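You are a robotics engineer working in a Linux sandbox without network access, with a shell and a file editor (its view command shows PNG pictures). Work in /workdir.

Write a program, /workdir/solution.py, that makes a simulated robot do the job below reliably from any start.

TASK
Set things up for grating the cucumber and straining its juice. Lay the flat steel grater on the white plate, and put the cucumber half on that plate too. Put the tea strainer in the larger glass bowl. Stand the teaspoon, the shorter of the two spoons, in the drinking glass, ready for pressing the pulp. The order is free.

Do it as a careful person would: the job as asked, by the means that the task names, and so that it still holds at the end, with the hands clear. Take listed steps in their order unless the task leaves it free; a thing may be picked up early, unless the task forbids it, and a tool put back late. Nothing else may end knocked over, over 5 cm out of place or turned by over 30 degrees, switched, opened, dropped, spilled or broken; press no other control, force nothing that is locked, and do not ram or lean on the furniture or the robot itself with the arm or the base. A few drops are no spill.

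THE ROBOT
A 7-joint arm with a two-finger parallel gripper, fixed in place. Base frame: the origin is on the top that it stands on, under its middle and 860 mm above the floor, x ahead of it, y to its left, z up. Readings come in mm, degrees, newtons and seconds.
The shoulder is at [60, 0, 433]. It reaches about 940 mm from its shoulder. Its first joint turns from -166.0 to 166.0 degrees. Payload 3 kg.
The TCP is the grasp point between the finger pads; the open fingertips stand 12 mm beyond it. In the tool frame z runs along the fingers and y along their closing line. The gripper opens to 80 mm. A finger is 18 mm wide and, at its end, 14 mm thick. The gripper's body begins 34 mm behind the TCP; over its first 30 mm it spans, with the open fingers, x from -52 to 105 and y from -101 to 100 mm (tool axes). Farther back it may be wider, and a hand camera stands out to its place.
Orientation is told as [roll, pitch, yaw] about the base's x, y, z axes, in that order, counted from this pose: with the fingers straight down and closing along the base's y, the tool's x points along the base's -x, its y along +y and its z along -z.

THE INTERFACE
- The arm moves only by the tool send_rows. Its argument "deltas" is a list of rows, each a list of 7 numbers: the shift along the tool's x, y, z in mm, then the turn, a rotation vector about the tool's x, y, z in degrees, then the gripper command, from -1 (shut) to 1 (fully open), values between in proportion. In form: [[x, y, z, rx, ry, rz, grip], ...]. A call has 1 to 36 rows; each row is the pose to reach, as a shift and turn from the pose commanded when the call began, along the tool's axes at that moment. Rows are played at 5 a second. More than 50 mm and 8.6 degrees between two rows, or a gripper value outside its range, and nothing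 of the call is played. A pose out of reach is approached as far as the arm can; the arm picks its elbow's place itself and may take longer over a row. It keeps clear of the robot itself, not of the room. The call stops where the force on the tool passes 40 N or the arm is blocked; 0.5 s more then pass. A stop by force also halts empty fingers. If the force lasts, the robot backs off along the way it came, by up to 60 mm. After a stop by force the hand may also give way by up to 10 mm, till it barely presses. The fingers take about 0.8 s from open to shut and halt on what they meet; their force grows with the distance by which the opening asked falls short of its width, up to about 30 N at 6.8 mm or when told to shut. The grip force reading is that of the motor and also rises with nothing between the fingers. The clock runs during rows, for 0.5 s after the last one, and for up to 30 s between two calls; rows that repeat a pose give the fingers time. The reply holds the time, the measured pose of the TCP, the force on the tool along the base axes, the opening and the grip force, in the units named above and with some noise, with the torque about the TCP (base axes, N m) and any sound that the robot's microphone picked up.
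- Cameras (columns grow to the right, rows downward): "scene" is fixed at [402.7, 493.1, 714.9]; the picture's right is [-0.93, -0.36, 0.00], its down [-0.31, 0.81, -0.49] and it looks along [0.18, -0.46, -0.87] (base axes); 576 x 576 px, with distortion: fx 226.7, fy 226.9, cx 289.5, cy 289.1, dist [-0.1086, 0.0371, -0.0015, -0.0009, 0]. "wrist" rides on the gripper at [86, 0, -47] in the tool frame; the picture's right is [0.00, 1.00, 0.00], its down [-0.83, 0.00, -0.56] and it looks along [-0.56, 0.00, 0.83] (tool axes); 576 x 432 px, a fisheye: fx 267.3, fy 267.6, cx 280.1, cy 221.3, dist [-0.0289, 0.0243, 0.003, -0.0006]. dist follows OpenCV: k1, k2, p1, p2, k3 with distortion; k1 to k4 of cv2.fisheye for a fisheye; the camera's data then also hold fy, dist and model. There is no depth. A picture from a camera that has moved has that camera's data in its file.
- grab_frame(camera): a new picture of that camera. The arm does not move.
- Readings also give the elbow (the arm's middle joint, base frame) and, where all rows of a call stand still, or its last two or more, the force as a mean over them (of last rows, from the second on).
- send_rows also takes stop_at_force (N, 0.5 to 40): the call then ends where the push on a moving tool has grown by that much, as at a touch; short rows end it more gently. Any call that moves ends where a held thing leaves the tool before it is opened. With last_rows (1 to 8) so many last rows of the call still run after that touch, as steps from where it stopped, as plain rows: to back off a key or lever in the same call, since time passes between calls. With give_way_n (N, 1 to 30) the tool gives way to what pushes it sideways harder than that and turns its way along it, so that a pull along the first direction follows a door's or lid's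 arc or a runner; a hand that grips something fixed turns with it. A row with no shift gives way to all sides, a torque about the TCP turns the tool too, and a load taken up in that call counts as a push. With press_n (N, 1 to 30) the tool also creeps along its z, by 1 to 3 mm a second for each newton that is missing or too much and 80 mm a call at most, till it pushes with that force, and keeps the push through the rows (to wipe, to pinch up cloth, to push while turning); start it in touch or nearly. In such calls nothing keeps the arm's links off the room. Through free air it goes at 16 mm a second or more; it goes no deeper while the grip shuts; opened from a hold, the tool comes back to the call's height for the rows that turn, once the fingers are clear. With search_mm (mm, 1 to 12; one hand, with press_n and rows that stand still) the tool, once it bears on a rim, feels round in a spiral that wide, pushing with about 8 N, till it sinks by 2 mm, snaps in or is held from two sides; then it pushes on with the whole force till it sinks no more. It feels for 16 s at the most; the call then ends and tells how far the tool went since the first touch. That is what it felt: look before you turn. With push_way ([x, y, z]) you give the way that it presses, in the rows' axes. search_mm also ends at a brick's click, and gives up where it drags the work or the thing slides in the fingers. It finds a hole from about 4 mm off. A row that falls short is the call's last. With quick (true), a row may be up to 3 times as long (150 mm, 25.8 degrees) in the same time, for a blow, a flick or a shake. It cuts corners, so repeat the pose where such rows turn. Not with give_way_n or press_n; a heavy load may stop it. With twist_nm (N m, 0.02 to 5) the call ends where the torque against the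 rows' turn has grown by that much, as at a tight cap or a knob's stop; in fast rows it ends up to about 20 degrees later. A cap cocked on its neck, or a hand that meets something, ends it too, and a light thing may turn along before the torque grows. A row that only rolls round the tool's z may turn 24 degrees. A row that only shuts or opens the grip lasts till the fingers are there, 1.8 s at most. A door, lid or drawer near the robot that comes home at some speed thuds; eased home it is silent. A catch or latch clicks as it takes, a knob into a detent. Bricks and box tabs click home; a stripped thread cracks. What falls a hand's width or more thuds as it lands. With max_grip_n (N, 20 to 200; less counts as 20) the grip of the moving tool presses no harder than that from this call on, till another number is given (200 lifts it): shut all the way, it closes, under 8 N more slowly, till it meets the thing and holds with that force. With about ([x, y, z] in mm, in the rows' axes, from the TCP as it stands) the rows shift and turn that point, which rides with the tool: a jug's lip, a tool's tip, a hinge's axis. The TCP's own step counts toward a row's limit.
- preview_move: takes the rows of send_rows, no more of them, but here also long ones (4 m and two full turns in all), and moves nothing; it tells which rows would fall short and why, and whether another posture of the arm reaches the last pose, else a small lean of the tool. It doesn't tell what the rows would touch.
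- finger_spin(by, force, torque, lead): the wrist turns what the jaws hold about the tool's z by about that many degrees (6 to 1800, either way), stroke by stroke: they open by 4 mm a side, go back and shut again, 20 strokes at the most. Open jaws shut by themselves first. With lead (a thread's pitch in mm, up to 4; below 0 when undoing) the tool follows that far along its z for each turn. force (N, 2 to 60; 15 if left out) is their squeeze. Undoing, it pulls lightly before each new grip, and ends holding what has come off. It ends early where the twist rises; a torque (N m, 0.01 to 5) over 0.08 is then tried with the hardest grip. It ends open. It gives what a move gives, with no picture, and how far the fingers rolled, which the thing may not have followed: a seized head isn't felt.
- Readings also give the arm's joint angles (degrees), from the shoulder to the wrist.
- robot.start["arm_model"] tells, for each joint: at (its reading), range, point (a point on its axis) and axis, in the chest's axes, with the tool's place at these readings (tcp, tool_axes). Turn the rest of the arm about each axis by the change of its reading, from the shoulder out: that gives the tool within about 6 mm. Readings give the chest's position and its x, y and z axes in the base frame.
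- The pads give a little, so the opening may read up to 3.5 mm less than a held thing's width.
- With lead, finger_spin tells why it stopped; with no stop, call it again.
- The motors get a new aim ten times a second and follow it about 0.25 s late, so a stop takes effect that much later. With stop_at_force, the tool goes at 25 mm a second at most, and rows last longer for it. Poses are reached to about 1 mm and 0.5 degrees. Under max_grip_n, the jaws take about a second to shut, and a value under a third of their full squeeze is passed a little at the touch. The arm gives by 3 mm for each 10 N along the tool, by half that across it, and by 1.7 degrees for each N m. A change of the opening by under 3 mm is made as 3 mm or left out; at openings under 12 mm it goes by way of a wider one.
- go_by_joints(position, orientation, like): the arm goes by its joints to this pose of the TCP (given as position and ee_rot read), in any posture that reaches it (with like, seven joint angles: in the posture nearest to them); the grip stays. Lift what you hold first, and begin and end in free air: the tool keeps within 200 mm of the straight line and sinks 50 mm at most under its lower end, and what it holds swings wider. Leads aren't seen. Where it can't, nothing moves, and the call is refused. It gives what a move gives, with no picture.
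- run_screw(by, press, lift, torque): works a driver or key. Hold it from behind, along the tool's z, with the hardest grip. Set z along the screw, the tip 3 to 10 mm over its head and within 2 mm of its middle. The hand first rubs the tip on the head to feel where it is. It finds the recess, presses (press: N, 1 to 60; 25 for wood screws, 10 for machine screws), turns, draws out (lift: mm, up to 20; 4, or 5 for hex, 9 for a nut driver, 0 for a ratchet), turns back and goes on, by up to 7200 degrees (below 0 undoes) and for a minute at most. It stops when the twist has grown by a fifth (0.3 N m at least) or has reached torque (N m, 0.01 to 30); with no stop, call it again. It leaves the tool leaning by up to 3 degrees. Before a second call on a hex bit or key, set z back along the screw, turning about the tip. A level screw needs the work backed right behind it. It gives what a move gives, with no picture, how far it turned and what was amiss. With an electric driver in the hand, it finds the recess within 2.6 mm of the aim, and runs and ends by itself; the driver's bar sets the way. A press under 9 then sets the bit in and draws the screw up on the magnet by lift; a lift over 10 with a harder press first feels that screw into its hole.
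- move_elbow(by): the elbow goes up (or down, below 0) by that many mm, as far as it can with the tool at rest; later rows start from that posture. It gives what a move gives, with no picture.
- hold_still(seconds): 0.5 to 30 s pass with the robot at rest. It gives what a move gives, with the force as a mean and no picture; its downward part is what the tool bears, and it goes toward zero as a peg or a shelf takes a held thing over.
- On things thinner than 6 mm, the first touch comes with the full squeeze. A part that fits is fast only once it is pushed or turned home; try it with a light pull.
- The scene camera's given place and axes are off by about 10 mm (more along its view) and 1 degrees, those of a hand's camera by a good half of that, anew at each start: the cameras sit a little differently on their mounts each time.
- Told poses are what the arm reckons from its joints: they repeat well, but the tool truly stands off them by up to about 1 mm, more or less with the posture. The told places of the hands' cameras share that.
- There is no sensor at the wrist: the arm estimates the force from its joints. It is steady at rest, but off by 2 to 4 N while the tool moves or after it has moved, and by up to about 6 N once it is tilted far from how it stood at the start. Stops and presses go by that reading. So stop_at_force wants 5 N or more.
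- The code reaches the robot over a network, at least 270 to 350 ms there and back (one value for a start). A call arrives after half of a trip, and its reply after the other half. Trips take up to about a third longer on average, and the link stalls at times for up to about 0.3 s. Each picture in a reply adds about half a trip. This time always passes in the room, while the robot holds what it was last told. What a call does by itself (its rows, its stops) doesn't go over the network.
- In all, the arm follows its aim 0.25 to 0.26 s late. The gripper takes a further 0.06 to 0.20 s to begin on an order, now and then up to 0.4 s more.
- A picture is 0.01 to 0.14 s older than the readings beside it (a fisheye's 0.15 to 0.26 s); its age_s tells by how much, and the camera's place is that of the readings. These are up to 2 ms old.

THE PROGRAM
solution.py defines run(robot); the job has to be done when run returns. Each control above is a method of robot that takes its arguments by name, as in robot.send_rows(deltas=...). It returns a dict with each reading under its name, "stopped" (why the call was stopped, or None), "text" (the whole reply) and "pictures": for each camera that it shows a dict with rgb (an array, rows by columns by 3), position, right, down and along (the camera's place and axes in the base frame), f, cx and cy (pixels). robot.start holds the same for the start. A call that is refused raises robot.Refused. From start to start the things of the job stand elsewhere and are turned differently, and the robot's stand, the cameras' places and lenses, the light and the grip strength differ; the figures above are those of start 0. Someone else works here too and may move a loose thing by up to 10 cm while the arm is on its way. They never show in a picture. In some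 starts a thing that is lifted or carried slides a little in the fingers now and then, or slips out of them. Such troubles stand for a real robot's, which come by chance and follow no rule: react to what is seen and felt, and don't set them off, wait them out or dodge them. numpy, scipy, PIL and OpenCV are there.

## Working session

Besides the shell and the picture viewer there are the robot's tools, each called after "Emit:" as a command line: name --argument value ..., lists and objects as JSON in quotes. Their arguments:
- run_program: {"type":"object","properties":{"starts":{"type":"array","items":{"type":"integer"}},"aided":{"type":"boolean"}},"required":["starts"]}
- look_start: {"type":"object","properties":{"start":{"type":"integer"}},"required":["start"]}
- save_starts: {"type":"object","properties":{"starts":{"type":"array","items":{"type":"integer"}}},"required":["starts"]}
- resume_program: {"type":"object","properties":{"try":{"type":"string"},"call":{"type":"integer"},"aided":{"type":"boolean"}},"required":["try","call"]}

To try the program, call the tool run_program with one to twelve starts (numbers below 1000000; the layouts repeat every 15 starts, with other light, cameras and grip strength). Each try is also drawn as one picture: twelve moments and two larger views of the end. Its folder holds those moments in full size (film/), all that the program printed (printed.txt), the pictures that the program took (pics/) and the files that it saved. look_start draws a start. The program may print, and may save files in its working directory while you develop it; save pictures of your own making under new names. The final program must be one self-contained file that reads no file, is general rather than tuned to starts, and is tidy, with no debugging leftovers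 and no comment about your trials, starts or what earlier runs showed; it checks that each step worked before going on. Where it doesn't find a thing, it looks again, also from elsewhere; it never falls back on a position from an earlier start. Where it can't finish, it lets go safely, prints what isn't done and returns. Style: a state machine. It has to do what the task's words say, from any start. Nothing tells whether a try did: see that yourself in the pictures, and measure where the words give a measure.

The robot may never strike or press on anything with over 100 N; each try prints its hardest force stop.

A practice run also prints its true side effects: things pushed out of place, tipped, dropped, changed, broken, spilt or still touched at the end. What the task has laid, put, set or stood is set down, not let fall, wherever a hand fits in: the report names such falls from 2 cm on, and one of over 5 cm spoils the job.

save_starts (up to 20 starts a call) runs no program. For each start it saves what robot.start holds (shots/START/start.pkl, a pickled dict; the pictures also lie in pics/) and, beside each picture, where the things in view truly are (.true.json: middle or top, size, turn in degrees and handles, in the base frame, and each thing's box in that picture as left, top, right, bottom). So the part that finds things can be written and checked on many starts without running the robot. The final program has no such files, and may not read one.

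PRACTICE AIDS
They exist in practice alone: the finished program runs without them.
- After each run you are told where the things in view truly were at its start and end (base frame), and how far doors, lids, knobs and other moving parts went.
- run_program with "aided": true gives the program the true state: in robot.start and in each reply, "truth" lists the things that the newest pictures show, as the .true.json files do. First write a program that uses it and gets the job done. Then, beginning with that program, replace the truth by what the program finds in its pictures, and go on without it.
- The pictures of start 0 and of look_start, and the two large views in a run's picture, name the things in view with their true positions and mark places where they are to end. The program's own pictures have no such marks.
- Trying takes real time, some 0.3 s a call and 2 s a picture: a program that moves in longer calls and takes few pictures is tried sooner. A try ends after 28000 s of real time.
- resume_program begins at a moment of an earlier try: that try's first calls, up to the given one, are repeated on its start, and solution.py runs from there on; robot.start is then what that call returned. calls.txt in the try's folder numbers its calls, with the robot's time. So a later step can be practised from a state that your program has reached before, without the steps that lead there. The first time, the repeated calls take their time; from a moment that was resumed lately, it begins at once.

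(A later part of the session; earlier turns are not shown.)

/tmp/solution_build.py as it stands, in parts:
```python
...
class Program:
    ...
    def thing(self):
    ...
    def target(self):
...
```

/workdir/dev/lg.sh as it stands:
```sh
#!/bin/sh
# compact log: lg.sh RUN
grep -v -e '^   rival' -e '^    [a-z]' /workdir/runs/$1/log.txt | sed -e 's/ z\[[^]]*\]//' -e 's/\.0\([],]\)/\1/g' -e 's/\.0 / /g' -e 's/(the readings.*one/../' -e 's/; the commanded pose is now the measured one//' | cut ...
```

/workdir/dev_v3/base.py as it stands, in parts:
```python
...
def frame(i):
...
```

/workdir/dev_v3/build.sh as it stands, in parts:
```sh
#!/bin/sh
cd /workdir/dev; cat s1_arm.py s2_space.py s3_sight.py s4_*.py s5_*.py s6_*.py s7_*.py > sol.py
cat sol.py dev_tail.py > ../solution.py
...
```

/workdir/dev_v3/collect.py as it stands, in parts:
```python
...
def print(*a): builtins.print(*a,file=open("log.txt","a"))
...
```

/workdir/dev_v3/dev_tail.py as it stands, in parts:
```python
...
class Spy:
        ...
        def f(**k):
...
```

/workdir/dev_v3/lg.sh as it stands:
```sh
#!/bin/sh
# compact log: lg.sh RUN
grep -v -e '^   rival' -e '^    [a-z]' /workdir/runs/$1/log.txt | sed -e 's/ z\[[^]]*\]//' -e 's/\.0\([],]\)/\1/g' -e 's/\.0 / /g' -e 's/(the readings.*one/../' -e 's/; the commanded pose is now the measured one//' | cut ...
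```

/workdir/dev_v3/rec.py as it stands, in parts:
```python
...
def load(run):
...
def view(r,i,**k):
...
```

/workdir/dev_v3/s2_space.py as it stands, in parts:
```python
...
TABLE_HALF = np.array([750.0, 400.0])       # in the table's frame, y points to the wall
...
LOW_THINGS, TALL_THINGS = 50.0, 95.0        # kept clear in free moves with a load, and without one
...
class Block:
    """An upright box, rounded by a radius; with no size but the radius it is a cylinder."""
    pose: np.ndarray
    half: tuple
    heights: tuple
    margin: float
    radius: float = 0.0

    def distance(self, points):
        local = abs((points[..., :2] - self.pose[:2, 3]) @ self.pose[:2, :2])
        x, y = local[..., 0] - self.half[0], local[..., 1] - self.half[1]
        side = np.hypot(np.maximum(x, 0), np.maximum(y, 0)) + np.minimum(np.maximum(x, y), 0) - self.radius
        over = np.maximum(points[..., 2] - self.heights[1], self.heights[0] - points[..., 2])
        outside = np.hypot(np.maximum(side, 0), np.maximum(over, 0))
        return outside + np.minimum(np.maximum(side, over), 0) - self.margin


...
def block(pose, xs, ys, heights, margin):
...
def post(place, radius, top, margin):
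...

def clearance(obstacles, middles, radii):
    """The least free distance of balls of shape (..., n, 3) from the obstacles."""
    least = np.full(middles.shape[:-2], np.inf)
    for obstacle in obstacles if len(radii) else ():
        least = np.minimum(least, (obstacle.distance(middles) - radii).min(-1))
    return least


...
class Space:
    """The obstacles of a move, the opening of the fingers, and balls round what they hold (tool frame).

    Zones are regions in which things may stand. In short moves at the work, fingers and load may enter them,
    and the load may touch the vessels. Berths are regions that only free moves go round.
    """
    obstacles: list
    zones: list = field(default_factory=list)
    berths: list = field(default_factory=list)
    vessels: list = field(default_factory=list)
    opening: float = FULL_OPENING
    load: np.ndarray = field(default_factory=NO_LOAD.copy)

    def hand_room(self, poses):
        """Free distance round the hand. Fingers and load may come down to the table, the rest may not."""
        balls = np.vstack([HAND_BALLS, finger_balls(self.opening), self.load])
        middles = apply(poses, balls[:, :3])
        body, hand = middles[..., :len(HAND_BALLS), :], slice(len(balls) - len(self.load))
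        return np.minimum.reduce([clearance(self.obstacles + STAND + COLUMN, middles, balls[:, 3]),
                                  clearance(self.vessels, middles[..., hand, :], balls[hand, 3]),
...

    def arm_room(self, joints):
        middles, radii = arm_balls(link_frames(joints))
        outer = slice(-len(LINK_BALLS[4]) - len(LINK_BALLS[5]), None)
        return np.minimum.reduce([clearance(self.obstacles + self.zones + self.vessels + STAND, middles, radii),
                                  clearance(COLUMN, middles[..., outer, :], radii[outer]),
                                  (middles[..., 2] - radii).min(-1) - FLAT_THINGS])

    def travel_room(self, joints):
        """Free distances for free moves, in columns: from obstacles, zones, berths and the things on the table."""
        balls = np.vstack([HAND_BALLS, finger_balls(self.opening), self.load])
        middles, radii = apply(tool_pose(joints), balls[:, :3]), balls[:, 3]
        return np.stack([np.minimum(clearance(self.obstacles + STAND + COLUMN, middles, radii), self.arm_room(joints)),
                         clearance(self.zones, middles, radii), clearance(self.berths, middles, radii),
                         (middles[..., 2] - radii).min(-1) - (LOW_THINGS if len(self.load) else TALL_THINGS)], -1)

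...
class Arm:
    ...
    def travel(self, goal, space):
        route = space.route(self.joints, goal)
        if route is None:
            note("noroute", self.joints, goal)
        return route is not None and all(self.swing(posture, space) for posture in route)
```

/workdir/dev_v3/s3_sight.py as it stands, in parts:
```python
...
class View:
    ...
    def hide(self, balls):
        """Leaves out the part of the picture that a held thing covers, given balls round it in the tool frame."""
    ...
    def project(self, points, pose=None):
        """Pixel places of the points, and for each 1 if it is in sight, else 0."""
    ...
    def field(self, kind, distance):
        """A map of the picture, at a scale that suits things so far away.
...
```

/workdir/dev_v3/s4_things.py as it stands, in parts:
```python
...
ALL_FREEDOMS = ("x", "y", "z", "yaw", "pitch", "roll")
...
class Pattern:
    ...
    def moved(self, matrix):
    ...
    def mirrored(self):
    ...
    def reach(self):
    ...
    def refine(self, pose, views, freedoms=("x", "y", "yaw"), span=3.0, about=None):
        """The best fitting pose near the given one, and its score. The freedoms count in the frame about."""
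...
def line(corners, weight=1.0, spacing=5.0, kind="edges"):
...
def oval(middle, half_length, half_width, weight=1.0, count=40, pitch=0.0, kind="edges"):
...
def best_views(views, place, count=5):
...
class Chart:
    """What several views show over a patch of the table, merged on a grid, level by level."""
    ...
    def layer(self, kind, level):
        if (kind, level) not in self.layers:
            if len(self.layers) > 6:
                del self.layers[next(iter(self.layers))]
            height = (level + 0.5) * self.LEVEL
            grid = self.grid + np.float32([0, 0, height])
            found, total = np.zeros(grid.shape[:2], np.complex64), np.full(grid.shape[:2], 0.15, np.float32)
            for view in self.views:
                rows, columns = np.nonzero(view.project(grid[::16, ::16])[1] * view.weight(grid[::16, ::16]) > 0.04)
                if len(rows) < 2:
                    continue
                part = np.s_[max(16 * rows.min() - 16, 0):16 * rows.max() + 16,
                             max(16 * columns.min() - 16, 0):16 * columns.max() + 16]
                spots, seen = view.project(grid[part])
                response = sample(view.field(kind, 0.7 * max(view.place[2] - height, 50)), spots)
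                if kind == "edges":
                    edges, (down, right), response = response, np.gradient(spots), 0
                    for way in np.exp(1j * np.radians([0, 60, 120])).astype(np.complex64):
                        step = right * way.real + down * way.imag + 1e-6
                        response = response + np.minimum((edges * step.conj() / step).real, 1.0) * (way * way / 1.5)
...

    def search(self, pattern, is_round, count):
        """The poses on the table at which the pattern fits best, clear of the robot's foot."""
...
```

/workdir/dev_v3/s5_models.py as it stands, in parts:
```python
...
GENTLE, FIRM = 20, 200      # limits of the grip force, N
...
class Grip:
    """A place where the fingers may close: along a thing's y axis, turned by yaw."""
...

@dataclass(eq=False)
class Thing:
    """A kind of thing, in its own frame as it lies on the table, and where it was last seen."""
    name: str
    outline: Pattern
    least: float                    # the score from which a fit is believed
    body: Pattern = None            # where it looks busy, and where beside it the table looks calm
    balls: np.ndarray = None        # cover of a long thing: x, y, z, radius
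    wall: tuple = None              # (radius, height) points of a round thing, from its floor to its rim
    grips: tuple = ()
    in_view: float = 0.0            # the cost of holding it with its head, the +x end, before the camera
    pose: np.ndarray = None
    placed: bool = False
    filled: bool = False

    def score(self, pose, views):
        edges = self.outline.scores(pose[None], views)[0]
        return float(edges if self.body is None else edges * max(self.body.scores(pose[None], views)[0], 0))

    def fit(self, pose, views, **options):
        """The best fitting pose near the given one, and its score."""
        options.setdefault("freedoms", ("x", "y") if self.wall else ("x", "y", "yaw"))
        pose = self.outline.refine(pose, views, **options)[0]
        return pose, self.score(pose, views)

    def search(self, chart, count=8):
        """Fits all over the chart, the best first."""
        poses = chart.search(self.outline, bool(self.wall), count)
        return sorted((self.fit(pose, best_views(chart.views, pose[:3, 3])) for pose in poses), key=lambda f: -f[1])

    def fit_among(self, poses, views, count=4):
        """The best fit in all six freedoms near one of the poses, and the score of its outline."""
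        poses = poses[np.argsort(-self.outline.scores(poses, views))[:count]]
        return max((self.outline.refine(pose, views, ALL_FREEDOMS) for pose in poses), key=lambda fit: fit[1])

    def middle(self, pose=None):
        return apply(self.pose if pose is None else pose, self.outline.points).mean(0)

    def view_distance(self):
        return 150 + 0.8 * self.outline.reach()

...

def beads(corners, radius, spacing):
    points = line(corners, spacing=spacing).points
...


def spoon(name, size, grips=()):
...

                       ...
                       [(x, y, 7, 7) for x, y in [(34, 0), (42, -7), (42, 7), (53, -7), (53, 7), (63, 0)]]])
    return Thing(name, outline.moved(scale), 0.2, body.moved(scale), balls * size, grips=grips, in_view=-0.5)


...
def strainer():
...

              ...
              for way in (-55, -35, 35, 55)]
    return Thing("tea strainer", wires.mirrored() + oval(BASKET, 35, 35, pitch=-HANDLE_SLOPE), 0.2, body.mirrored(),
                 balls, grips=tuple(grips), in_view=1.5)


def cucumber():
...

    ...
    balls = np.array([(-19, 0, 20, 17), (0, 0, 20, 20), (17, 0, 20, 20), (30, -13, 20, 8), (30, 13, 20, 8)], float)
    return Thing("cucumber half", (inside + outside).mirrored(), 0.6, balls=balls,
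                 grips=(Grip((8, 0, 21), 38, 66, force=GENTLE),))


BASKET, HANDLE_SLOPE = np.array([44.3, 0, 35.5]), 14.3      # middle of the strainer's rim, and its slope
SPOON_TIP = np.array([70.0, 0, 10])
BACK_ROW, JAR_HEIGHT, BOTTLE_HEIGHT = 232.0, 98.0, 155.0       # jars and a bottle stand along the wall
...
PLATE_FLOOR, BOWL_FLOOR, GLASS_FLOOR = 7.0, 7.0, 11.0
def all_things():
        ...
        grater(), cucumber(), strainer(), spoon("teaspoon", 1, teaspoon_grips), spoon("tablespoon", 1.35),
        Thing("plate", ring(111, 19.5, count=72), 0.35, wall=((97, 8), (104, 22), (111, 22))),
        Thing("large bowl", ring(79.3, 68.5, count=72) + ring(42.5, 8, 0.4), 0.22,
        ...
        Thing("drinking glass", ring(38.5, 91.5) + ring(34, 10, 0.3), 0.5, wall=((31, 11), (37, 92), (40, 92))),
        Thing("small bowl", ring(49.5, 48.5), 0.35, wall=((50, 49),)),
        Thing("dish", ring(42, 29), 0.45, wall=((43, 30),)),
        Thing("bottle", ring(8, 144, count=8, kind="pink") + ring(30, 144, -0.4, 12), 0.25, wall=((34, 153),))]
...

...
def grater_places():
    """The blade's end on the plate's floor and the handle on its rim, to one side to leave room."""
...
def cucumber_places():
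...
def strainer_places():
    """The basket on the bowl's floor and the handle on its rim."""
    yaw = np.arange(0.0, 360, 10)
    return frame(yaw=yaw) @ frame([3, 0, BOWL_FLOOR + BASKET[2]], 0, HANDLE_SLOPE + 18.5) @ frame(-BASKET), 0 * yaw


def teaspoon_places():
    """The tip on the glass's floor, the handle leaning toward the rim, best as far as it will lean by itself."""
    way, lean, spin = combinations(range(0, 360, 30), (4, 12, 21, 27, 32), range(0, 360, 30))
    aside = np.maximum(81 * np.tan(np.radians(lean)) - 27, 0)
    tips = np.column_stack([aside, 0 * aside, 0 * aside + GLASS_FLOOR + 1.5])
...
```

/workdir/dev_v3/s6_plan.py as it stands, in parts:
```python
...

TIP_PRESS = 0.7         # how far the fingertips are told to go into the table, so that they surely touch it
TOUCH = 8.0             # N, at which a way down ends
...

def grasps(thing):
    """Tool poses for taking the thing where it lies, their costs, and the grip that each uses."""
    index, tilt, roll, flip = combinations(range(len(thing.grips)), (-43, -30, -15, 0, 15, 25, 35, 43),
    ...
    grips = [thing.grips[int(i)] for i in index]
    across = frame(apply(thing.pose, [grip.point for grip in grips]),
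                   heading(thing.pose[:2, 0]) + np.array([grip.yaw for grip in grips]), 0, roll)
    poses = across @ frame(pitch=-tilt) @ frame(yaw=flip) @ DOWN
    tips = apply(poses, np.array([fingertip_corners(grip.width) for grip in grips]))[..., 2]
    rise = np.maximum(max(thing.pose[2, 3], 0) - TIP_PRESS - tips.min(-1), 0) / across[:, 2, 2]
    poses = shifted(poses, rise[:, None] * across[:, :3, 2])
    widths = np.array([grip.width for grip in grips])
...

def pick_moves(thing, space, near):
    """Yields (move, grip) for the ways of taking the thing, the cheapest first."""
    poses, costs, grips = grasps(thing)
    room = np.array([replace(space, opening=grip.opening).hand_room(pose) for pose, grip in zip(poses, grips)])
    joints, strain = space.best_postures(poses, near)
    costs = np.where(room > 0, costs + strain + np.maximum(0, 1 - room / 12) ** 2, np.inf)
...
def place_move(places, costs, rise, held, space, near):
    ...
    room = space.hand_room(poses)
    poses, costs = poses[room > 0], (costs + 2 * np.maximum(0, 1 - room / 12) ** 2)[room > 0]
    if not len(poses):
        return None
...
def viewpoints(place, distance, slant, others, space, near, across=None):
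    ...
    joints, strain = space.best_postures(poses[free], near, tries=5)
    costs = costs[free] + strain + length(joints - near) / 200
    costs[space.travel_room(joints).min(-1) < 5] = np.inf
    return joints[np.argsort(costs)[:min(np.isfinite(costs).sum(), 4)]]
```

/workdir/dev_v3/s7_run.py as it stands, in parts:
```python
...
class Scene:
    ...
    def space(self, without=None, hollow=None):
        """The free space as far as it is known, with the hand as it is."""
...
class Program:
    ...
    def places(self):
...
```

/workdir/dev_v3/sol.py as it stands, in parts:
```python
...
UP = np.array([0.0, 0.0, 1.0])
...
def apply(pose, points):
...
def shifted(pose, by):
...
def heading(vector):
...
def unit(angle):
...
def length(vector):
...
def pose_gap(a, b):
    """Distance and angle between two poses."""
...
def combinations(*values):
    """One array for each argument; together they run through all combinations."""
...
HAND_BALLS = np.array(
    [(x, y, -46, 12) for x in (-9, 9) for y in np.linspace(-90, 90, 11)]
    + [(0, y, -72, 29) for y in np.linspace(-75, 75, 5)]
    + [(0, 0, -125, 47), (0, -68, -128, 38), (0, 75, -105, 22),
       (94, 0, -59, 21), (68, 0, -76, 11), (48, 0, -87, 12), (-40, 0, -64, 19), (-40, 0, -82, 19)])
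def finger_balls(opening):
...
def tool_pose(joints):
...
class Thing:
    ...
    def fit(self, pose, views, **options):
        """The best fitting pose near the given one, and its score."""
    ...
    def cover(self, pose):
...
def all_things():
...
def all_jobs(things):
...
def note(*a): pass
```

```bash
cd /workdir && dev/lg.sh 011_start23 | sed -n 6,34p; dev/lg.sh 011_start20 | grep -B8 -A6 'call 316'; grep -h -e '   down' -e '   shut' -e '   plan' runs/011_start*/log.txt | grep -A2 'plan.* 66 ' | cut -c1-150
```

```text
   find plate [552.6, 323.3, 0] 0 score 0.92 true [557, 322, 11] yaw -151 tilt 0 err 4.5 pic 17
   find grater [874.7, -36.7, 0] 55.7 score 0.79 true [875, -39, 2] yaw -35 tilt 0 err 2.3 pic 19
== APPROACH grater call 45 t 97 real 118 MB 253
   plan 6 parking False [-100, 0, 2.5] 30 0 a0 b-0 cam- [-8.4, 68.7, -0.9, 58.6, 1, 52.7, -65.1]
   track grater [875.2, -39.5, 0] 55.7 score 0.65 true [875, -39, 2] yaw -35 tilt 0 err 0.6 pic 20
== GRASP grater call 47 t 102 real 121 MB 254
   track grater [874.3, -40.9, 0] 55.9 score 0.45 true [875, -39, 2] yaw -35 tilt 0 err 2 pic 21
   down off [0.3, 0.3, 0.9] F [1.1, 0.8, 2.1] w 49.9 gf 0.1 None
   !! send_rows call 54 stopped in row 1: the force on the tool passed its limit at 40 N .. [819.1, -121.7, 12.3] w 37.0
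   shut off [0.2, 0.5, 1] F [0.7, 1.7, 2.6] w 37 gf 0 stopped in row 1: the force on the tool passed its limit at 40 N ..
GRASP: the grater has slipped out
== RECOVER grater call 55 t 117 real 130 MB 254
== CHOOSE grater call 56 t 119 real 130 MB 254
== LOCATE grater call 56 t 119 real 130 MB 254
   find plate [555.7, 322.8, 0] 0 score 0.93 true [557, 322, 11] yaw -151 tilt 0 err 1.5 pic 23
   find grater [875.1, -36.6, 0] 55.7 score 0.8 true [876, -39, 2] yaw -35 tilt 0 err 2.6 pic 25
== APPROACH grater call 65 t 135 real 143 MB 254
   plan 6 parking False [-100, 0, 2.5] 30 0 a0 b0 cam- [-8.4, 68.9, -1, 58.4, 1.1, 52.8, -65.1]
   track grater [875.2, -40, 0] 56.1 score 0.67 true [876, -39, 2] yaw -35 tilt 0 err 1.2 pic 26
== GRASP grater call 67 t 139 real 147 MB 254
   track grater [875, -40.4, 0] 56.3 score 0.46 true [876, -39, 2] yaw -35 tilt 0 err 1.7 pic 27
   down off [0.3, -0, 1] F [-1.6, 1.2, 2.7] w 49.7 gf 0 None
   shut off [-0.1, -0, 1] F [0, 1.2, 3.1] w 29.2 gf 28.6 None
   hold w 29.2 score 0.22 [-2, 0, 2] fit [875.9, -38.6, 82.4] 56.1 tilt 2.1 true [875, -39, 86] yaw -34 tilt 0 err 1 pic 28
== CARRY grater call 76 t 155 real 157 MB 254
   share 0.51 0.24 [20.4, 43.1, -0.3, 107.9, -8, 28.6, -92.7]
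   hold w 29.2 score 0.26 [-2, 0, 2] fit [597.6, 298.6, 84.1] 120 tilt 6.3 true [598, 298, 88] yaw 30 tilt 4 err 0.7 pic 29
   track plate [558.1, 318.9, 0] 0 score 0.49 true [557, 322, 11] yaw -151 tilt 0 err 3.3 pic 29
== PLACE grater call 78 t 158 real 160 MB 254
   find teaspoon [379.8, -434.7, 0] -136.4 score 0.23 true [381, -435, 8] yaw -130 tilt 176 err 1.2 pic 120
   find teaspoon [383.3, -431.3, 0] -130.6 score 0.32 true [381, -435, 8] yaw -130 tilt 176 err 4.4 pic 122
== APPROACH teaspoon call 307 t 595 real 532 MB 335
   plan 2.8 parking False [-48, 0, 2.8] 7 0 a-0 b0 cam+ [-52.5, 35, 3.5, 127.5, -6.6, 17.6, -92.7]
   track teaspoon [386.4, -428.5, 0] -129.4 score 0.41 true [381, -435, 8] yaw -130 tilt 176 err 8.4 pic 123
== GRASP teaspoon call 309 t 602 real 539 MB 335
   track teaspoon [384.6, -431.8, 0] -128.4 score 0.29 true [381, -435, 8] yaw -130 tilt 176 err 4.8 pic 124
   down off [0.3, -0.3, 1.2] F [-0.5, -1.3, 1.8] w 24 gf 0.1 None
   !! send_rows call 316 stopped in row 1: the force on the tool passed its limit at 40 N .. [416.9, -391.6, 12.5] w 19.8
   shut off [0.1, -0.1, 1.2] F [-0.4, -0.3, 1.5] w 19.8 gf 0.1 stopped in row 1: the force on the tool passed its limit at 40 N ..
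GRASP: the fingers missed the teaspoon
== RECOVER teaspoon call 316 t 615 real 547 MB 335
== CHOOSE teaspoon call 318 t 619 real 549 MB 335
== LOCATE teaspoon call 318 t 619 real 549 MB 335
   find drinking glass [416.6, -531.9, 0] 0 score 0.87 true [418, -532, 46] yaw 96 tilt 0 err 1.4 pic 126
   find teaspoon [383.3, -431, 0] -130.7 score 0.37 true [381, -435, 8] yaw -130 tilt 176 err 4.6 pic 128
== APPROACH teaspoon call 328 t 633 real 560 MB 335
   plan 2.7 parking False [-48, 0, 2.8] 7 0 a-0 b0 cam+ [-52.4, 35, 3.5, 127.5, -6.6, 17.6, -92.7]
   plan 2.7 parking False [32.0, 0.0, 2.5] 66 0.0 a-15 b0 cam- [4.5, 60.5, -0.7, 79.0, -11.1, 27.1, -148.5]
   plan 2.1 parking False [32.0, 0.0, 2.5] 66 0.0 a-0 b-0 cam+ [0.6, 50.8, 1.9, 93.9, -2.5, 35.4, 21.9]
   down off [0.3, -0.0, 1.4] F [-1.2, 1.8, 3.0] w 79.9 gf 0.1 None
   shut off [0.2, -0.0, 1.5] F [-1.5, 1.1, 4.9] w 64.1 gf 35.3 None
--
   plan 1.6 parking False [32.0, 0.0, 2.5] 66 0.0 a0 b0 cam- [-49.3, 40.9, 2.3, 114.5, -3.7, 24.7, -95.3]
   down off [-0.4, -0.3, 0.1] F [-0.3, -0.8, -0.8] w 80.1 gf 0.0 None
   shut off [-0.5, -0.3, 0.1] F [-0.6, -0.6, -1.0] w 64.4 gf 26.0 None
   plan 1.6 parking False [32.0, 0.0, 2.5] 66 0.0 a0 b-0 cam- [-47.8, 40.9, 1.1, 114.5, -1.7, 24.6, -98.1]
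   down off [0.4, 0.3, -0.0] F [-0.9, 0.4, -2.7] w 79.4 gf 0.0 None
   shut off [0.5, 0.2, 0.2] F [-0.9, 0.3, -2.5] w 64.4 gf 25.8 None
--
   plan 2.3 parking False [32.0, 0.0, 2.5] 66 0.0 a-15 b-0 cam- [-7.6, 60.2, 0.1, 80.1, 1.9, 24.7, -185.1]
   down off [-0.0, -0.0, 1.4] F [-0.3, 0.6, -1.3] w 79.9 gf 0.0 stopped in row 5: the force on the tool changed by as much as was asked; the commanded
   shut off [-0.0, -0.0, 1.4] F [-0.8, 1.0, -1.1] w 64.1 gf 33.1 None
--
   plan 3.8 parking False [65.0, 0.0, 2.5] 66 0.0 a-15 b0 cam- [-95.7, 67.5, 2.7, 65.7, 0.4, 32.1, -190.9]
   down off [-0.2, -0.1, 0.9] F [-1.4, -1.4, 2.4] w 80.1 gf 0.0 None
   shut off [0.1, -0.4, 0.9] F [0.0, 1.3, 2.5] w 63.9 gf 44.0 None
```

```bash
cd /workdir/dev && cat > t19.py <<'EOF'
# target visibility on the way down
from rec import *
TH=all_things(); JB={j.thing.name:j for j in all_jobs(TH)}
for run in sys.argv[1:]:
  r=load(run)
  for e in r['rec']:
    if e['what']!='bottom': continue
    j=JB[e['name']]; T=j.target; v=view(r,e['pic']); v.hide(j.thing.cover(e['held']))
    pts=apply(e['target'],T.outline.points)
    pose,s=T.fit(e['target'],[v],span=4.0); rv,rs=T.search(Chart([v],e['target'],(110,110)),4)[0]
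    off=[T.fit(shifted(e['target'],50*unit(a)),[v],span=4.0)[1] for a in range(0,360,45)]
    print(run,e['name'],e['pic'],'z %.0f share %.2f score %.2f gap %.1f rival %.2f at %.0f; moved max %.2f'%(v.tool[2,3],v.project(pts)[1].mean(),s,pose_gap(pose,e['target'])[0],rs,pose_gap(rv,e['target'])[0],max(off)))
EOF
python t19.py 011_start16 011_start17 011_start18 011_start20 011_start23
```

```text
011_start16 grater 33 z 27 share 0.32 score 0.23 gap 3.6 rival 0.23 at 4; moved max 0.20
011_start16 cucumber half 44 z 28 share 0.26 score 0.38 gap 7.1 rival 0.38 at 7; moved max 0.25
011_start16 tea strainer 63 z 65 share 0.23 score 0.21 gap 1.3 rival 0.16 at 58; moved max 0.08
011_start16 teaspoon 88 z 155 share 0.70 score 0.56 gap 2.0 rival 0.56 at 2; moved max 0.16
011_start16 teaspoon 89 z 94 share 0.67 score 0.16 gap 4.0 rival 0.16 at 5; moved max 0.05
011_start17 cucumber half 76 z 31 share 0.61 score 0.41 gap 0.8 rival 0.41 at 1; moved max 0.17
011_start17 tea strainer 97 z 62 share 0.20 score 0.19 gap 1.2 rival 0.19 at 2; moved max 0.14
011_start17 teaspoon 109 z 178 share 0.01 score 0.06 gap 3.2 rival 0.10 at 80; moved max 0.08
011_start17 teaspoon 110 z 118 share 0.00 score 0.07 gap 1.4 rival 0.09 at 121; moved max 0.07
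011_start18 grater 25 z 28 share 0.54 score 0.65 gap 4.6 rival 0.65 at 5; moved max 0.12
011_start18 cucumber half 42 z 28 share 0.58 score 0.41 gap 2.0 rival 0.42 at 7; moved max 0.12
011_start18 tea strainer 54 z 66 share 0.23 score 0.29 gap 1.1 rival 0.29 at 1; moved max 0.16
011_start18 teaspoon 66 z 174 share 0.64 score 0.58 gap 0.2 rival 0.58 at 0; moved max 0.17
011_start18 teaspoon 67 z 114 share 0.74 score 0.17 gap 0.7 rival 0.28 at 79; moved max 0.22
011_start20 cucumber half 86 z 28 share 0.62 score 0.43 gap 0.5 rival 0.43 at 1; moved max 0.11
011_start20 tea strainer 107 z 69 share 0.33 score 0.23 gap 1.1 rival 0.23 at 1; moved max 0.11
011_start20 teaspoon 134 z 183 share 0.22 score 0.49 gap 2.9 rival 0.49 at 3; moved max 0.05
011_start20 teaspoon 135 z 124 share 0.53 score 0.21 gap 6.0 rival 0.11 at 82; moved max 0.09
011_start23 grater 30 z 36 share 0.15 score 0.11 gap 6.3 rival 0.11 at 6; moved max 0.05
011_start23 cucumber half 41 z 28 share 0.28 score 0.17 gap 1.2 rival 0.17 at 1; moved max 0.10
011_start23 tea strainer 56 z 61 share 0.24 score 0.12 gap 16.1 rival 0.15 at 46; moved max 0.14
011_start23 teaspoon 78 z 181 share 0.29 score 0.39 gap 1.4 rival 0.39 at 1; moved max 0.11
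011_start23 teaspoon 79 z 121 share 0.52 score 0.21 gap 2.8 rival 0.23 at 2; moved max 0.19
```

```bash
cd /workdir/dev && python - <<'EOF'
def sub(path, pairs):
    s=open(path).read()
    for a,b in pairs:
        assert s.count(a)==1,(path,s.count(a),a)
        s=s.replace(a,b)
    open(path,'w').write(s)

sub('s2_space.py',[
('''    """An upright box, rounded by a radius; with no size but the radius it is a cylinder."""''',
 '''    """A box in a frame, its upright edges rounded by a radius; with no size but the radius it is a cylinder."""'''),
('''        local = abs((points[..., :2] - self.pose[:2, 3]) @ self.pose[:2, :2])
        x, y = local[..., 0] - self.half[0], local[..., 1] - self.half[1]
''','''        local = (points - self.pose[:3, 3]) @ self.pose[:3, :3]
        x, y = abs(local[..., 0]) - self.half[0], abs(local[..., 1]) - self.half[1]
'''),
('''np.maximum(points[..., 2] - self.heights[1], self.heights[0] - points[..., 2])''','''np.maximum(local[..., 2] - self.heights[1], self.heights[0] - local[..., 2])'''),
('''    and the load may touch the vessels. Berths are regions that only free moves go round.
''','''    and the load may touch the vessels. Berths are regions that only free moves go round. Clutter is what
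    a load is not carried over, as long as there is another way.
'''),
('''    vessels: list = field(default_factory=list)
''','''    vessels: list = field(default_factory=list)
    clutter: list = field(default_factory=list)
'''),
('''    def arm_room(self, joints):''','''    def load_room(self, obstacles, poses):
        return clearance(obstacles, apply(poses, self.load[:, :3]), self.load[:, 3])

    def floor(self, places):
        """The height of what lies under the places: the floor of a vessel, or the table."""
        heights = np.zeros(len(places))
        for vessel in self.vessels:
            heights[length(places[:, :2] - vessel.middle[:2]) < vessel.profile[-1][0]] = vessel.profile[0][1]
        return heights

    def arm_room(self, joints):'''),
('''in columns: from obstacles, zones, berths and the things on the table."""
        balls = np.vstack([HAND_BALLS, finger_balls(self.opening), self.load])
        middles, radii = apply(tool_pose(joints), balls[:, :3]), balls[:, 3]
''','''in columns: from obstacles, zones, berths, things on the table, clutter."""
        poses, balls = tool_pose(joints), np.vstack([HAND_BALLS, finger_balls(self.opening), self.load])
        middles, radii = apply(poses, balls[:, :3]), balls[:, 3]
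'''),
('''(LOW_THINGS if len(self.load) else TALL_THINGS)], -1)''','''(LOW_THINGS if len(self.load) else TALL_THINGS),
                         self.load_room(self.clutter, poses)], -1)'''),
('''        route = space.route(self.joints, goal)
        if route is None:
''','''        """Goes to a posture by a free way; tells whether it got there."""
        ends = tool_pose([self.joints, goal])
        clutter = [region for region in space.clutter if space.load_room([region], ends).min() > 0]
        route = replace(space, clutter=clutter).route(self.joints, goal)
        if route is None and clutter:
            note("cluttered")
            route = replace(space, clutter=[]).route(self.joints, goal)
        if route is None:
'''),
('''def clearance(obstacles, middles, radii):''','''def table_edges(table):
    x, y = TABLE_HALF
    return [block(table, xs, ys, (-900, 0), 30) for xs, ys in
            (((-2000, -x), (-2000, 2000)), ((x, 2000), (-2000, 2000)), ((-2000, 2000), (-2000, -y)))]


def clearance(obstacles, middles, radii):'''),
])
sub('s4_things.py',[('if len(self.layers) > 6:','if len(self.layers) > 12:')])

s=open('s5_models.py').read()
a=s.index('@dataclass(eq=False)\nclass Thing'); b=s.index('def beads(')
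s=s[:a]+'''@dataclass(eq=False)
class Thing:
    """A kind of thing, in its own frame as it lies on the table, and what is known of it."""
    name: str
    outline: Pattern
    least: float                    # the score from which a fit is believed
    body: Pattern = None            # where it looks busy, and where beside it the table looks calm
    balls: np.ndarray = None        # cover of a long thing: x, y, z, radius
    wall: tuple = None              # (radius, height) points of a round thing, from its floor to its rim
    grips: tuple = ()
    in_view: float = 0.0            # the cost of holding it with its head, the +x end, before the camera
    rests: tuple = (frame(),)       # the ways in which it can lie on the table, the usual one first
    freedoms: tuple = ALL_FREEDOMS  # those that its outline tells
    pose: np.ndarray = None         # where it was last seen,
    seen: float = 0.0               # and with what score
    handled: bool = False           # it has been in the hand, and may lie any way since
    fallen: bool = False            # it has slipped out, and has not been set down since
    placed: bool = False
    filled: bool = False

    def scores(self, poses, views):
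        edges = self.outline.scores(poses, views)
        return edges if self.body is None else edges * np.maximum(self.body.scores(poses, views), 0)

    def fit(self, pose, views, freedoms=("x", "y", "yaw"), span=3.0):
        """The best fitting pose near the given one, and its score."""
        pose = self.outline.refine(pose, views, ("x", "y") if self.wall else freedoms, span)[0]
        return pose, float(self.scores(pose[None], views)[0])

    def fit_among(self, poses, views, count=6, span=3.0):
        """The best fit in all freedoms near one of the poses, and its score."""
        poses = poses[np.argsort(-self.scores(poses, views))[:count]]
        return max((self.fit(pose, views, self.freedoms, span) for pose in poses), key=lambda fit: fit[1])

    def candidates(self, chart, attitudes, count):
        return np.array([pose @ attitude for attitude in attitudes
                         for pose in chart.search(self.outline.moved(attitude), bool(self.wall), count)])

    def search(self, chart, attitudes=None, count=8):
        """Fits all over the chart, the best first, for the thing in the given attitudes or resting on the table."""
        poses = self.candidates(chart, attitudes or self.rests[:None if self.handled else 1], count)
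        return sorted((self.fit(pose, best_views(chart.views, pose[:3, 3])) for pose in poses), key=lambda f: -f[1])

    def locate(self, chart):
        """The best fit on the chart and its score. A thing that was handled may also lie on or against others."""
        pose, score = self.search(chart)[0]
        for heights in ((0, 8, 18, 30), range(0, 85, 12)) if self.handled else ():
            head, tail = combinations(heights, heights if "pitch" in self.freedoms else (0,))
            slope = np.degrees(np.arcsin((tail - head) / (2 * self.outline.reach()) * ("pitch" in self.freedoms)))
            props = frame(np.outer((head + tail) / 2 if "pitch" in self.freedoms else head, UP), 0, slope)
            attitudes = np.concatenate([props @ rest for rest in self.rests])
            propped, propped_score = self.fit_among(self.candidates(chart, attitudes, 2), chart.views)
            note("propped", self.name, propped, propped_score, score)
            if propped_score > 1.15 * score:
                pose, score = propped, propped_score
            if score > 2 * self.least:
                break
        return pose, score

    def middle(self, pose=None):
        return apply(self.pose if pose is None else pose, self.outline.points).mean(0)

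    def footing(self):
        """The level frame on the table under the thing."""
        return frame(self.pose[:3, 3] * (1, 1, 0), heading(self.pose[:2, 0]))

    def view_distance(self):
        return 150 + 0.8 * self.outline.reach()

    def cover(self, pose):
        return np.column_stack([apply(pose, self.balls[:, :3]), self.balls[:, 3]])

    def obstacles(self, margin=3.0):
        """A post for a round thing, a box for each half of a long one."""
        if self.wall:
            return [post(self.pose[:3, 3], self.wall[-1][0] + 2, self.wall[-1][1], margin)]
        halves = [self.balls[self.balls[:, 0] < -8], self.balls[self.balls[:, 0] > -22]]
        return [block(self.pose, *zip((half[:, :3] - half[:, 3:]).min(0), (half[:, :3] + half[:, 3:]).max(0)), margin)
                for half in halves]


'''+s[b:]
open('s5_models.py','w').write(s)
sub('s5_models.py',[
('''    return Thing(name, outline.moved(scale), 0.2, body.moved(scale), balls * size, grips=grips, in_view=-0.5)''',
'''    rests = frame(), frame((0, 0, 8), pitch=4, roll=180) @ frame((0, 0, -7))
    return Thing(name, outline.moved(scale), 0.2, body.moved(scale), balls * size, grips=grips, in_view=-3,
                 rests=rests, freedoms=ALL_FREEDOMS[:5])'''),
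('''    return Thing("tea strainer", wires.mirrored() + oval(BASKET, 35, 35, pitch=-HANDLE_SLOPE), 0.2, body.mirrored(),
                 balls, grips=tuple(grips), in_view=1.5)''',
'''    rests = frame(), frame((BASKET[0], 0, 2), roll=180) @ RIM_LEVEL
    return Thing("tea strainer", wires.mirrored() + oval(BASKET, 35, 35, pitch=-HANDLE_SLOPE), 0.2, body.mirrored(),
                 balls, grips=tuple(grips), in_view=1.5, rests=rests)'''),
('''    return Thing("cucumber half", (inside + outside).mirrored(), 0.6, balls=balls,
                 grips=(Grip((8, 0, 21), 38, 66, force=GENTLE),))''',
'''    grips = tuple(Grip((x, 0, z), 38, opening, cost, force=GENTLE) for x, z, opening, cost in
                  ((8, 21, 66, 0), (8, 27, 54, 1.5), (22, 27, 54, 2.5), (-5, 27, 54, 2.5)))
    return Thing("cucumber half", (inside + outside).mirrored(), 0.6, balls=balls, grips=grips,
                 freedoms=ALL_FREEDOMS[:4])'''),
('''SPOON_TIP = np''','''RIM_LEVEL = frame(pitch=HANDLE_SLOPE) @ frame(-BASKET)      # the strainer with that rim level, round the origin
SPOON_TIP = np'''),
('''wall=((97, 8), (104, 22), (111, 22))''','''wall=((97, PLATE_FLOOR), (104, 22), (111, 22))'''),
('''wall=((50, 49),))''','''wall=((24, 6), (42, 22), (48, 49), (50, 49)))'''),
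('''wall=((43, 30),))''','''wall=((24, 6), (40, 30), (43, 30)))'''),
('''    """The basket on the bowl's floor and the handle on its rim."""
    yaw = np.arange(0.0, 360, 10)
    return frame(yaw=yaw) @ frame([3, 0, BOWL_FLOOR + BASKET[2]], 0, HANDLE_SLOPE + 18.5) @ frame(-BASKET), 0 * yaw
''','''    """The basket on the bowl's floor and the handle on its rim.

    A strainer that has turned over is stood in steeply, to sink the right way round, or else laid in as it is.
    """
    ways = [(3, 35.5, 18.5, 0, 0), (3, 35.5, 40, 0, 4), (0, 43, 60, 0, 7), (0, 48, 75, 0, 8), (-2, 24, 27, 180, 12)]
    out, height, lean, roll, costs, yaw = np.array([(*way, yaw) for way in ways for yaw in range(0, 360, 10)]).T
    baskets = np.column_stack([out, 0 * out, BOWL_FLOOR + height])
    return frame(yaw=yaw) @ frame(baskets, 0, lean, roll) @ RIM_LEVEL, costs
'''),
])
s=open('s5_models.py').read()
a=s.index('@dataclass(eq=False)\nclass Job')
s=s[:a]+'''# Each of these gives the poses in which a thing comes to rest by itself in a deep target, in that target's frame.

def strainer_rests():
    yaw, out, over = combinations(range(0, 360, 3), (-12, -4, 4, 12), (0, 1))
    baskets = np.column_stack([out, 0 * out, BOWL_FLOOR + BASKET[2] - 12 * over])
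    return frame(yaw=yaw) @ frame(baskets, 0, 18.5 + 8.5 * over, 180 * over) @ RIM_LEVEL


def teaspoon_rests():
    yaw, out, over = combinations(range(0, 360, 2), (11, 14, 17), (0, 1))
    middles = np.column_stack([-out, 0 * out, 0 * out + 67])
    return frame(yaw=yaw) @ frame(middles, 0, 53 - 5 * over, 180 * over) @ frame((0, 0, -7))


@dataclass(eq=False)
class Job:
    words: str
    thing: Thing
    target: Thing
    places: tuple                   # poses in which the thing may be let go, in the target's frame, and their costs
    rise: float                     # how far over its place the thing starts down
    spot: tuple                     # the point of the thing that has to end in the target,
    room: tuple                     # within this radius and under this height
    sign: Pattern                   # what shows of the thing in the target,
    least: float                    # and the score from which that is believed
    rests: np.ndarray = None
    tries: int = 0
    checked: bool = False           # the target has been looked at since anything was last taken
    misses: list = field(default_factory=list)      # the grips that have failed

    def in_target(self, poses):
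        return frame(self.target.pose[:3, 3]) @ poses

    def is_met_by(self, pose):
        spot = apply(pose, [self.spot])[0]
        return length(spot[:2] - self.target.pose[:2, 3]) < self.room[0] and spot[2] < self.room[1]

    def is_shown_met(self, views):
        """Whether the views show the thing in the target, where it was put or would come to rest. Notes its pose."""
        if self.rests is not None:
            pose, seen = self.thing.fit_among(self.in_target(self.rests), views, span=1.5)
        elif self.thing.fallen:
            return False
        else:
            pose, seen = self.thing.fit_among(self.thing.pose[None], views, span=5.0)
        score = self.sign.scores(pose[None], views)[0]
        note("placed", self, pose, score, len(views))
        if score < self.least or not self.is_met_by(pose):
            return False
        self.thing.pose, self.thing.seen = pose, seen
        return True


def all_jobs(things):
    grater, cucumber, strainer = things["grater"], things["cucumber half"], things["tea strainer"]
    spoon_head = oval((47.5, 0, 11.5), 18, 11, count=12, kind="busy") + line([(25, 0, 12), (66, 0, 8)], kind="busy")
    return [Job("lay the grater on the plate", grater, things["plate"], grater_places(), 70,
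                (0, 0, 2), (70, 30), grater.outline, 0.45),
            Job("put the cucumber half on the plate", cucumber, things["plate"], cucumber_places(), 70,
                (0, 0, 20), (82, 38), cucumber.outline, 0.6),
            Job("put the tea strainer in the larger bowl", strainer, things["large bowl"], strainer_places(), 95,
                BASKET, (28, 55), strainer.outline, 0.4, strainer_rests()),
            Job("stand the teaspoon in the glass", things["teaspoon"], things["drinking glass"], teaspoon_places(), 105,
                (47, 0, 10), (33, 55), spoon_head, 0.72, teaspoon_rests())]
'''
open('s5_models.py','w').write(s)

sub('s6_plan.py',[
('TIP_PRESS = 0.7 ','TIP_PRESS = 1.5 '),
('''def grasps(thing):
''','''def grasps(thing, space):
'''),
('''    across = frame(apply(thing.pose, [grip.point for grip in grips]),
                   heading(thing.pose[:2, 0]) + np.array([grip.yaw for grip in grips]), 0, roll)
''','''    points = apply(thing.pose, [grip.point for grip in grips])
    own_roll = np.degrees(np.arcsin(thing.pose[2, 1])) * np.sign(thing.pose[2, 2])
    across = (frame(points, heading(thing.pose[:2, 0]), 0, own_roll)
              @ frame(yaw=np.array([grip.yaw for grip in grips]), roll=roll))
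'''),
('''    rise = np.maximum(max(thing.pose[2, 3], 0) - TIP_PRESS - tips.min(-1), 0) / across[:, 2, 2]
''','''    cover = thing.cover(thing.pose)
    floor = np.maximum(space.floor(points), (cover[:, 2] - cover[:, 3]).min() - 1)
    rise = np.maximum(floor - TIP_PRESS - tips.min(-1), 0) / across[:, 2, 2]
'''),
('''def pick_moves(thing, space, near):
    """Yields (move, grip) for the ways of taking the thing, the cheapest first."""
    poses, costs, grips = grasps(thing)
    room = np.array([replace(space, opening=grip.opening).hand_room(pose) for pose, grip in zip(poses, grips)])
''','''def pick_moves(thing, space, near, misses):
    """Yields (move, grip) for the ways of taking the thing, the cheapest first. Grips that have missed cost more."""
    poses, costs, grips = grasps(thing, space)
    room = np.zeros(len(poses))
    for grip in thing.grips:
        used = np.array([other is grip for other in grips], bool)
        room[used] = np.minimum(*(replace(space, opening=opening).hand_room(poses[used])
                                  for opening in (grip.opening, grip.width)))
        costs[used] += 1.5 * misses.count(grip)
'''),
('''    poses, costs = poses[room > 0], (costs + 2 * np.maximum(0, 1 - room / 12) ** 2)[room > 0]
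''','''    costs = costs + np.maximum(0, 1 - space.load_room(space.obstacles, poses) / 35) ** 2
    poses, costs = poses[room > 0], (costs + 2 * np.maximum(0, 1 - room / 12) ** 2)[room > 0]
'''),
('''    costs = costs[free] + strain + length(joints - near) / 200
    costs[space.travel_room(joints).min(-1) < 5] = np.inf
''','''    room = space.travel_room(joints)
    costs = costs[free] + strain + length(joints - near) / 200 + 4 * (room[:, -1] < 15)
    costs[room[:, :-1].min(-1) < 5] = np.inf
'''),
])
EOF
```

```text
(no output)
```

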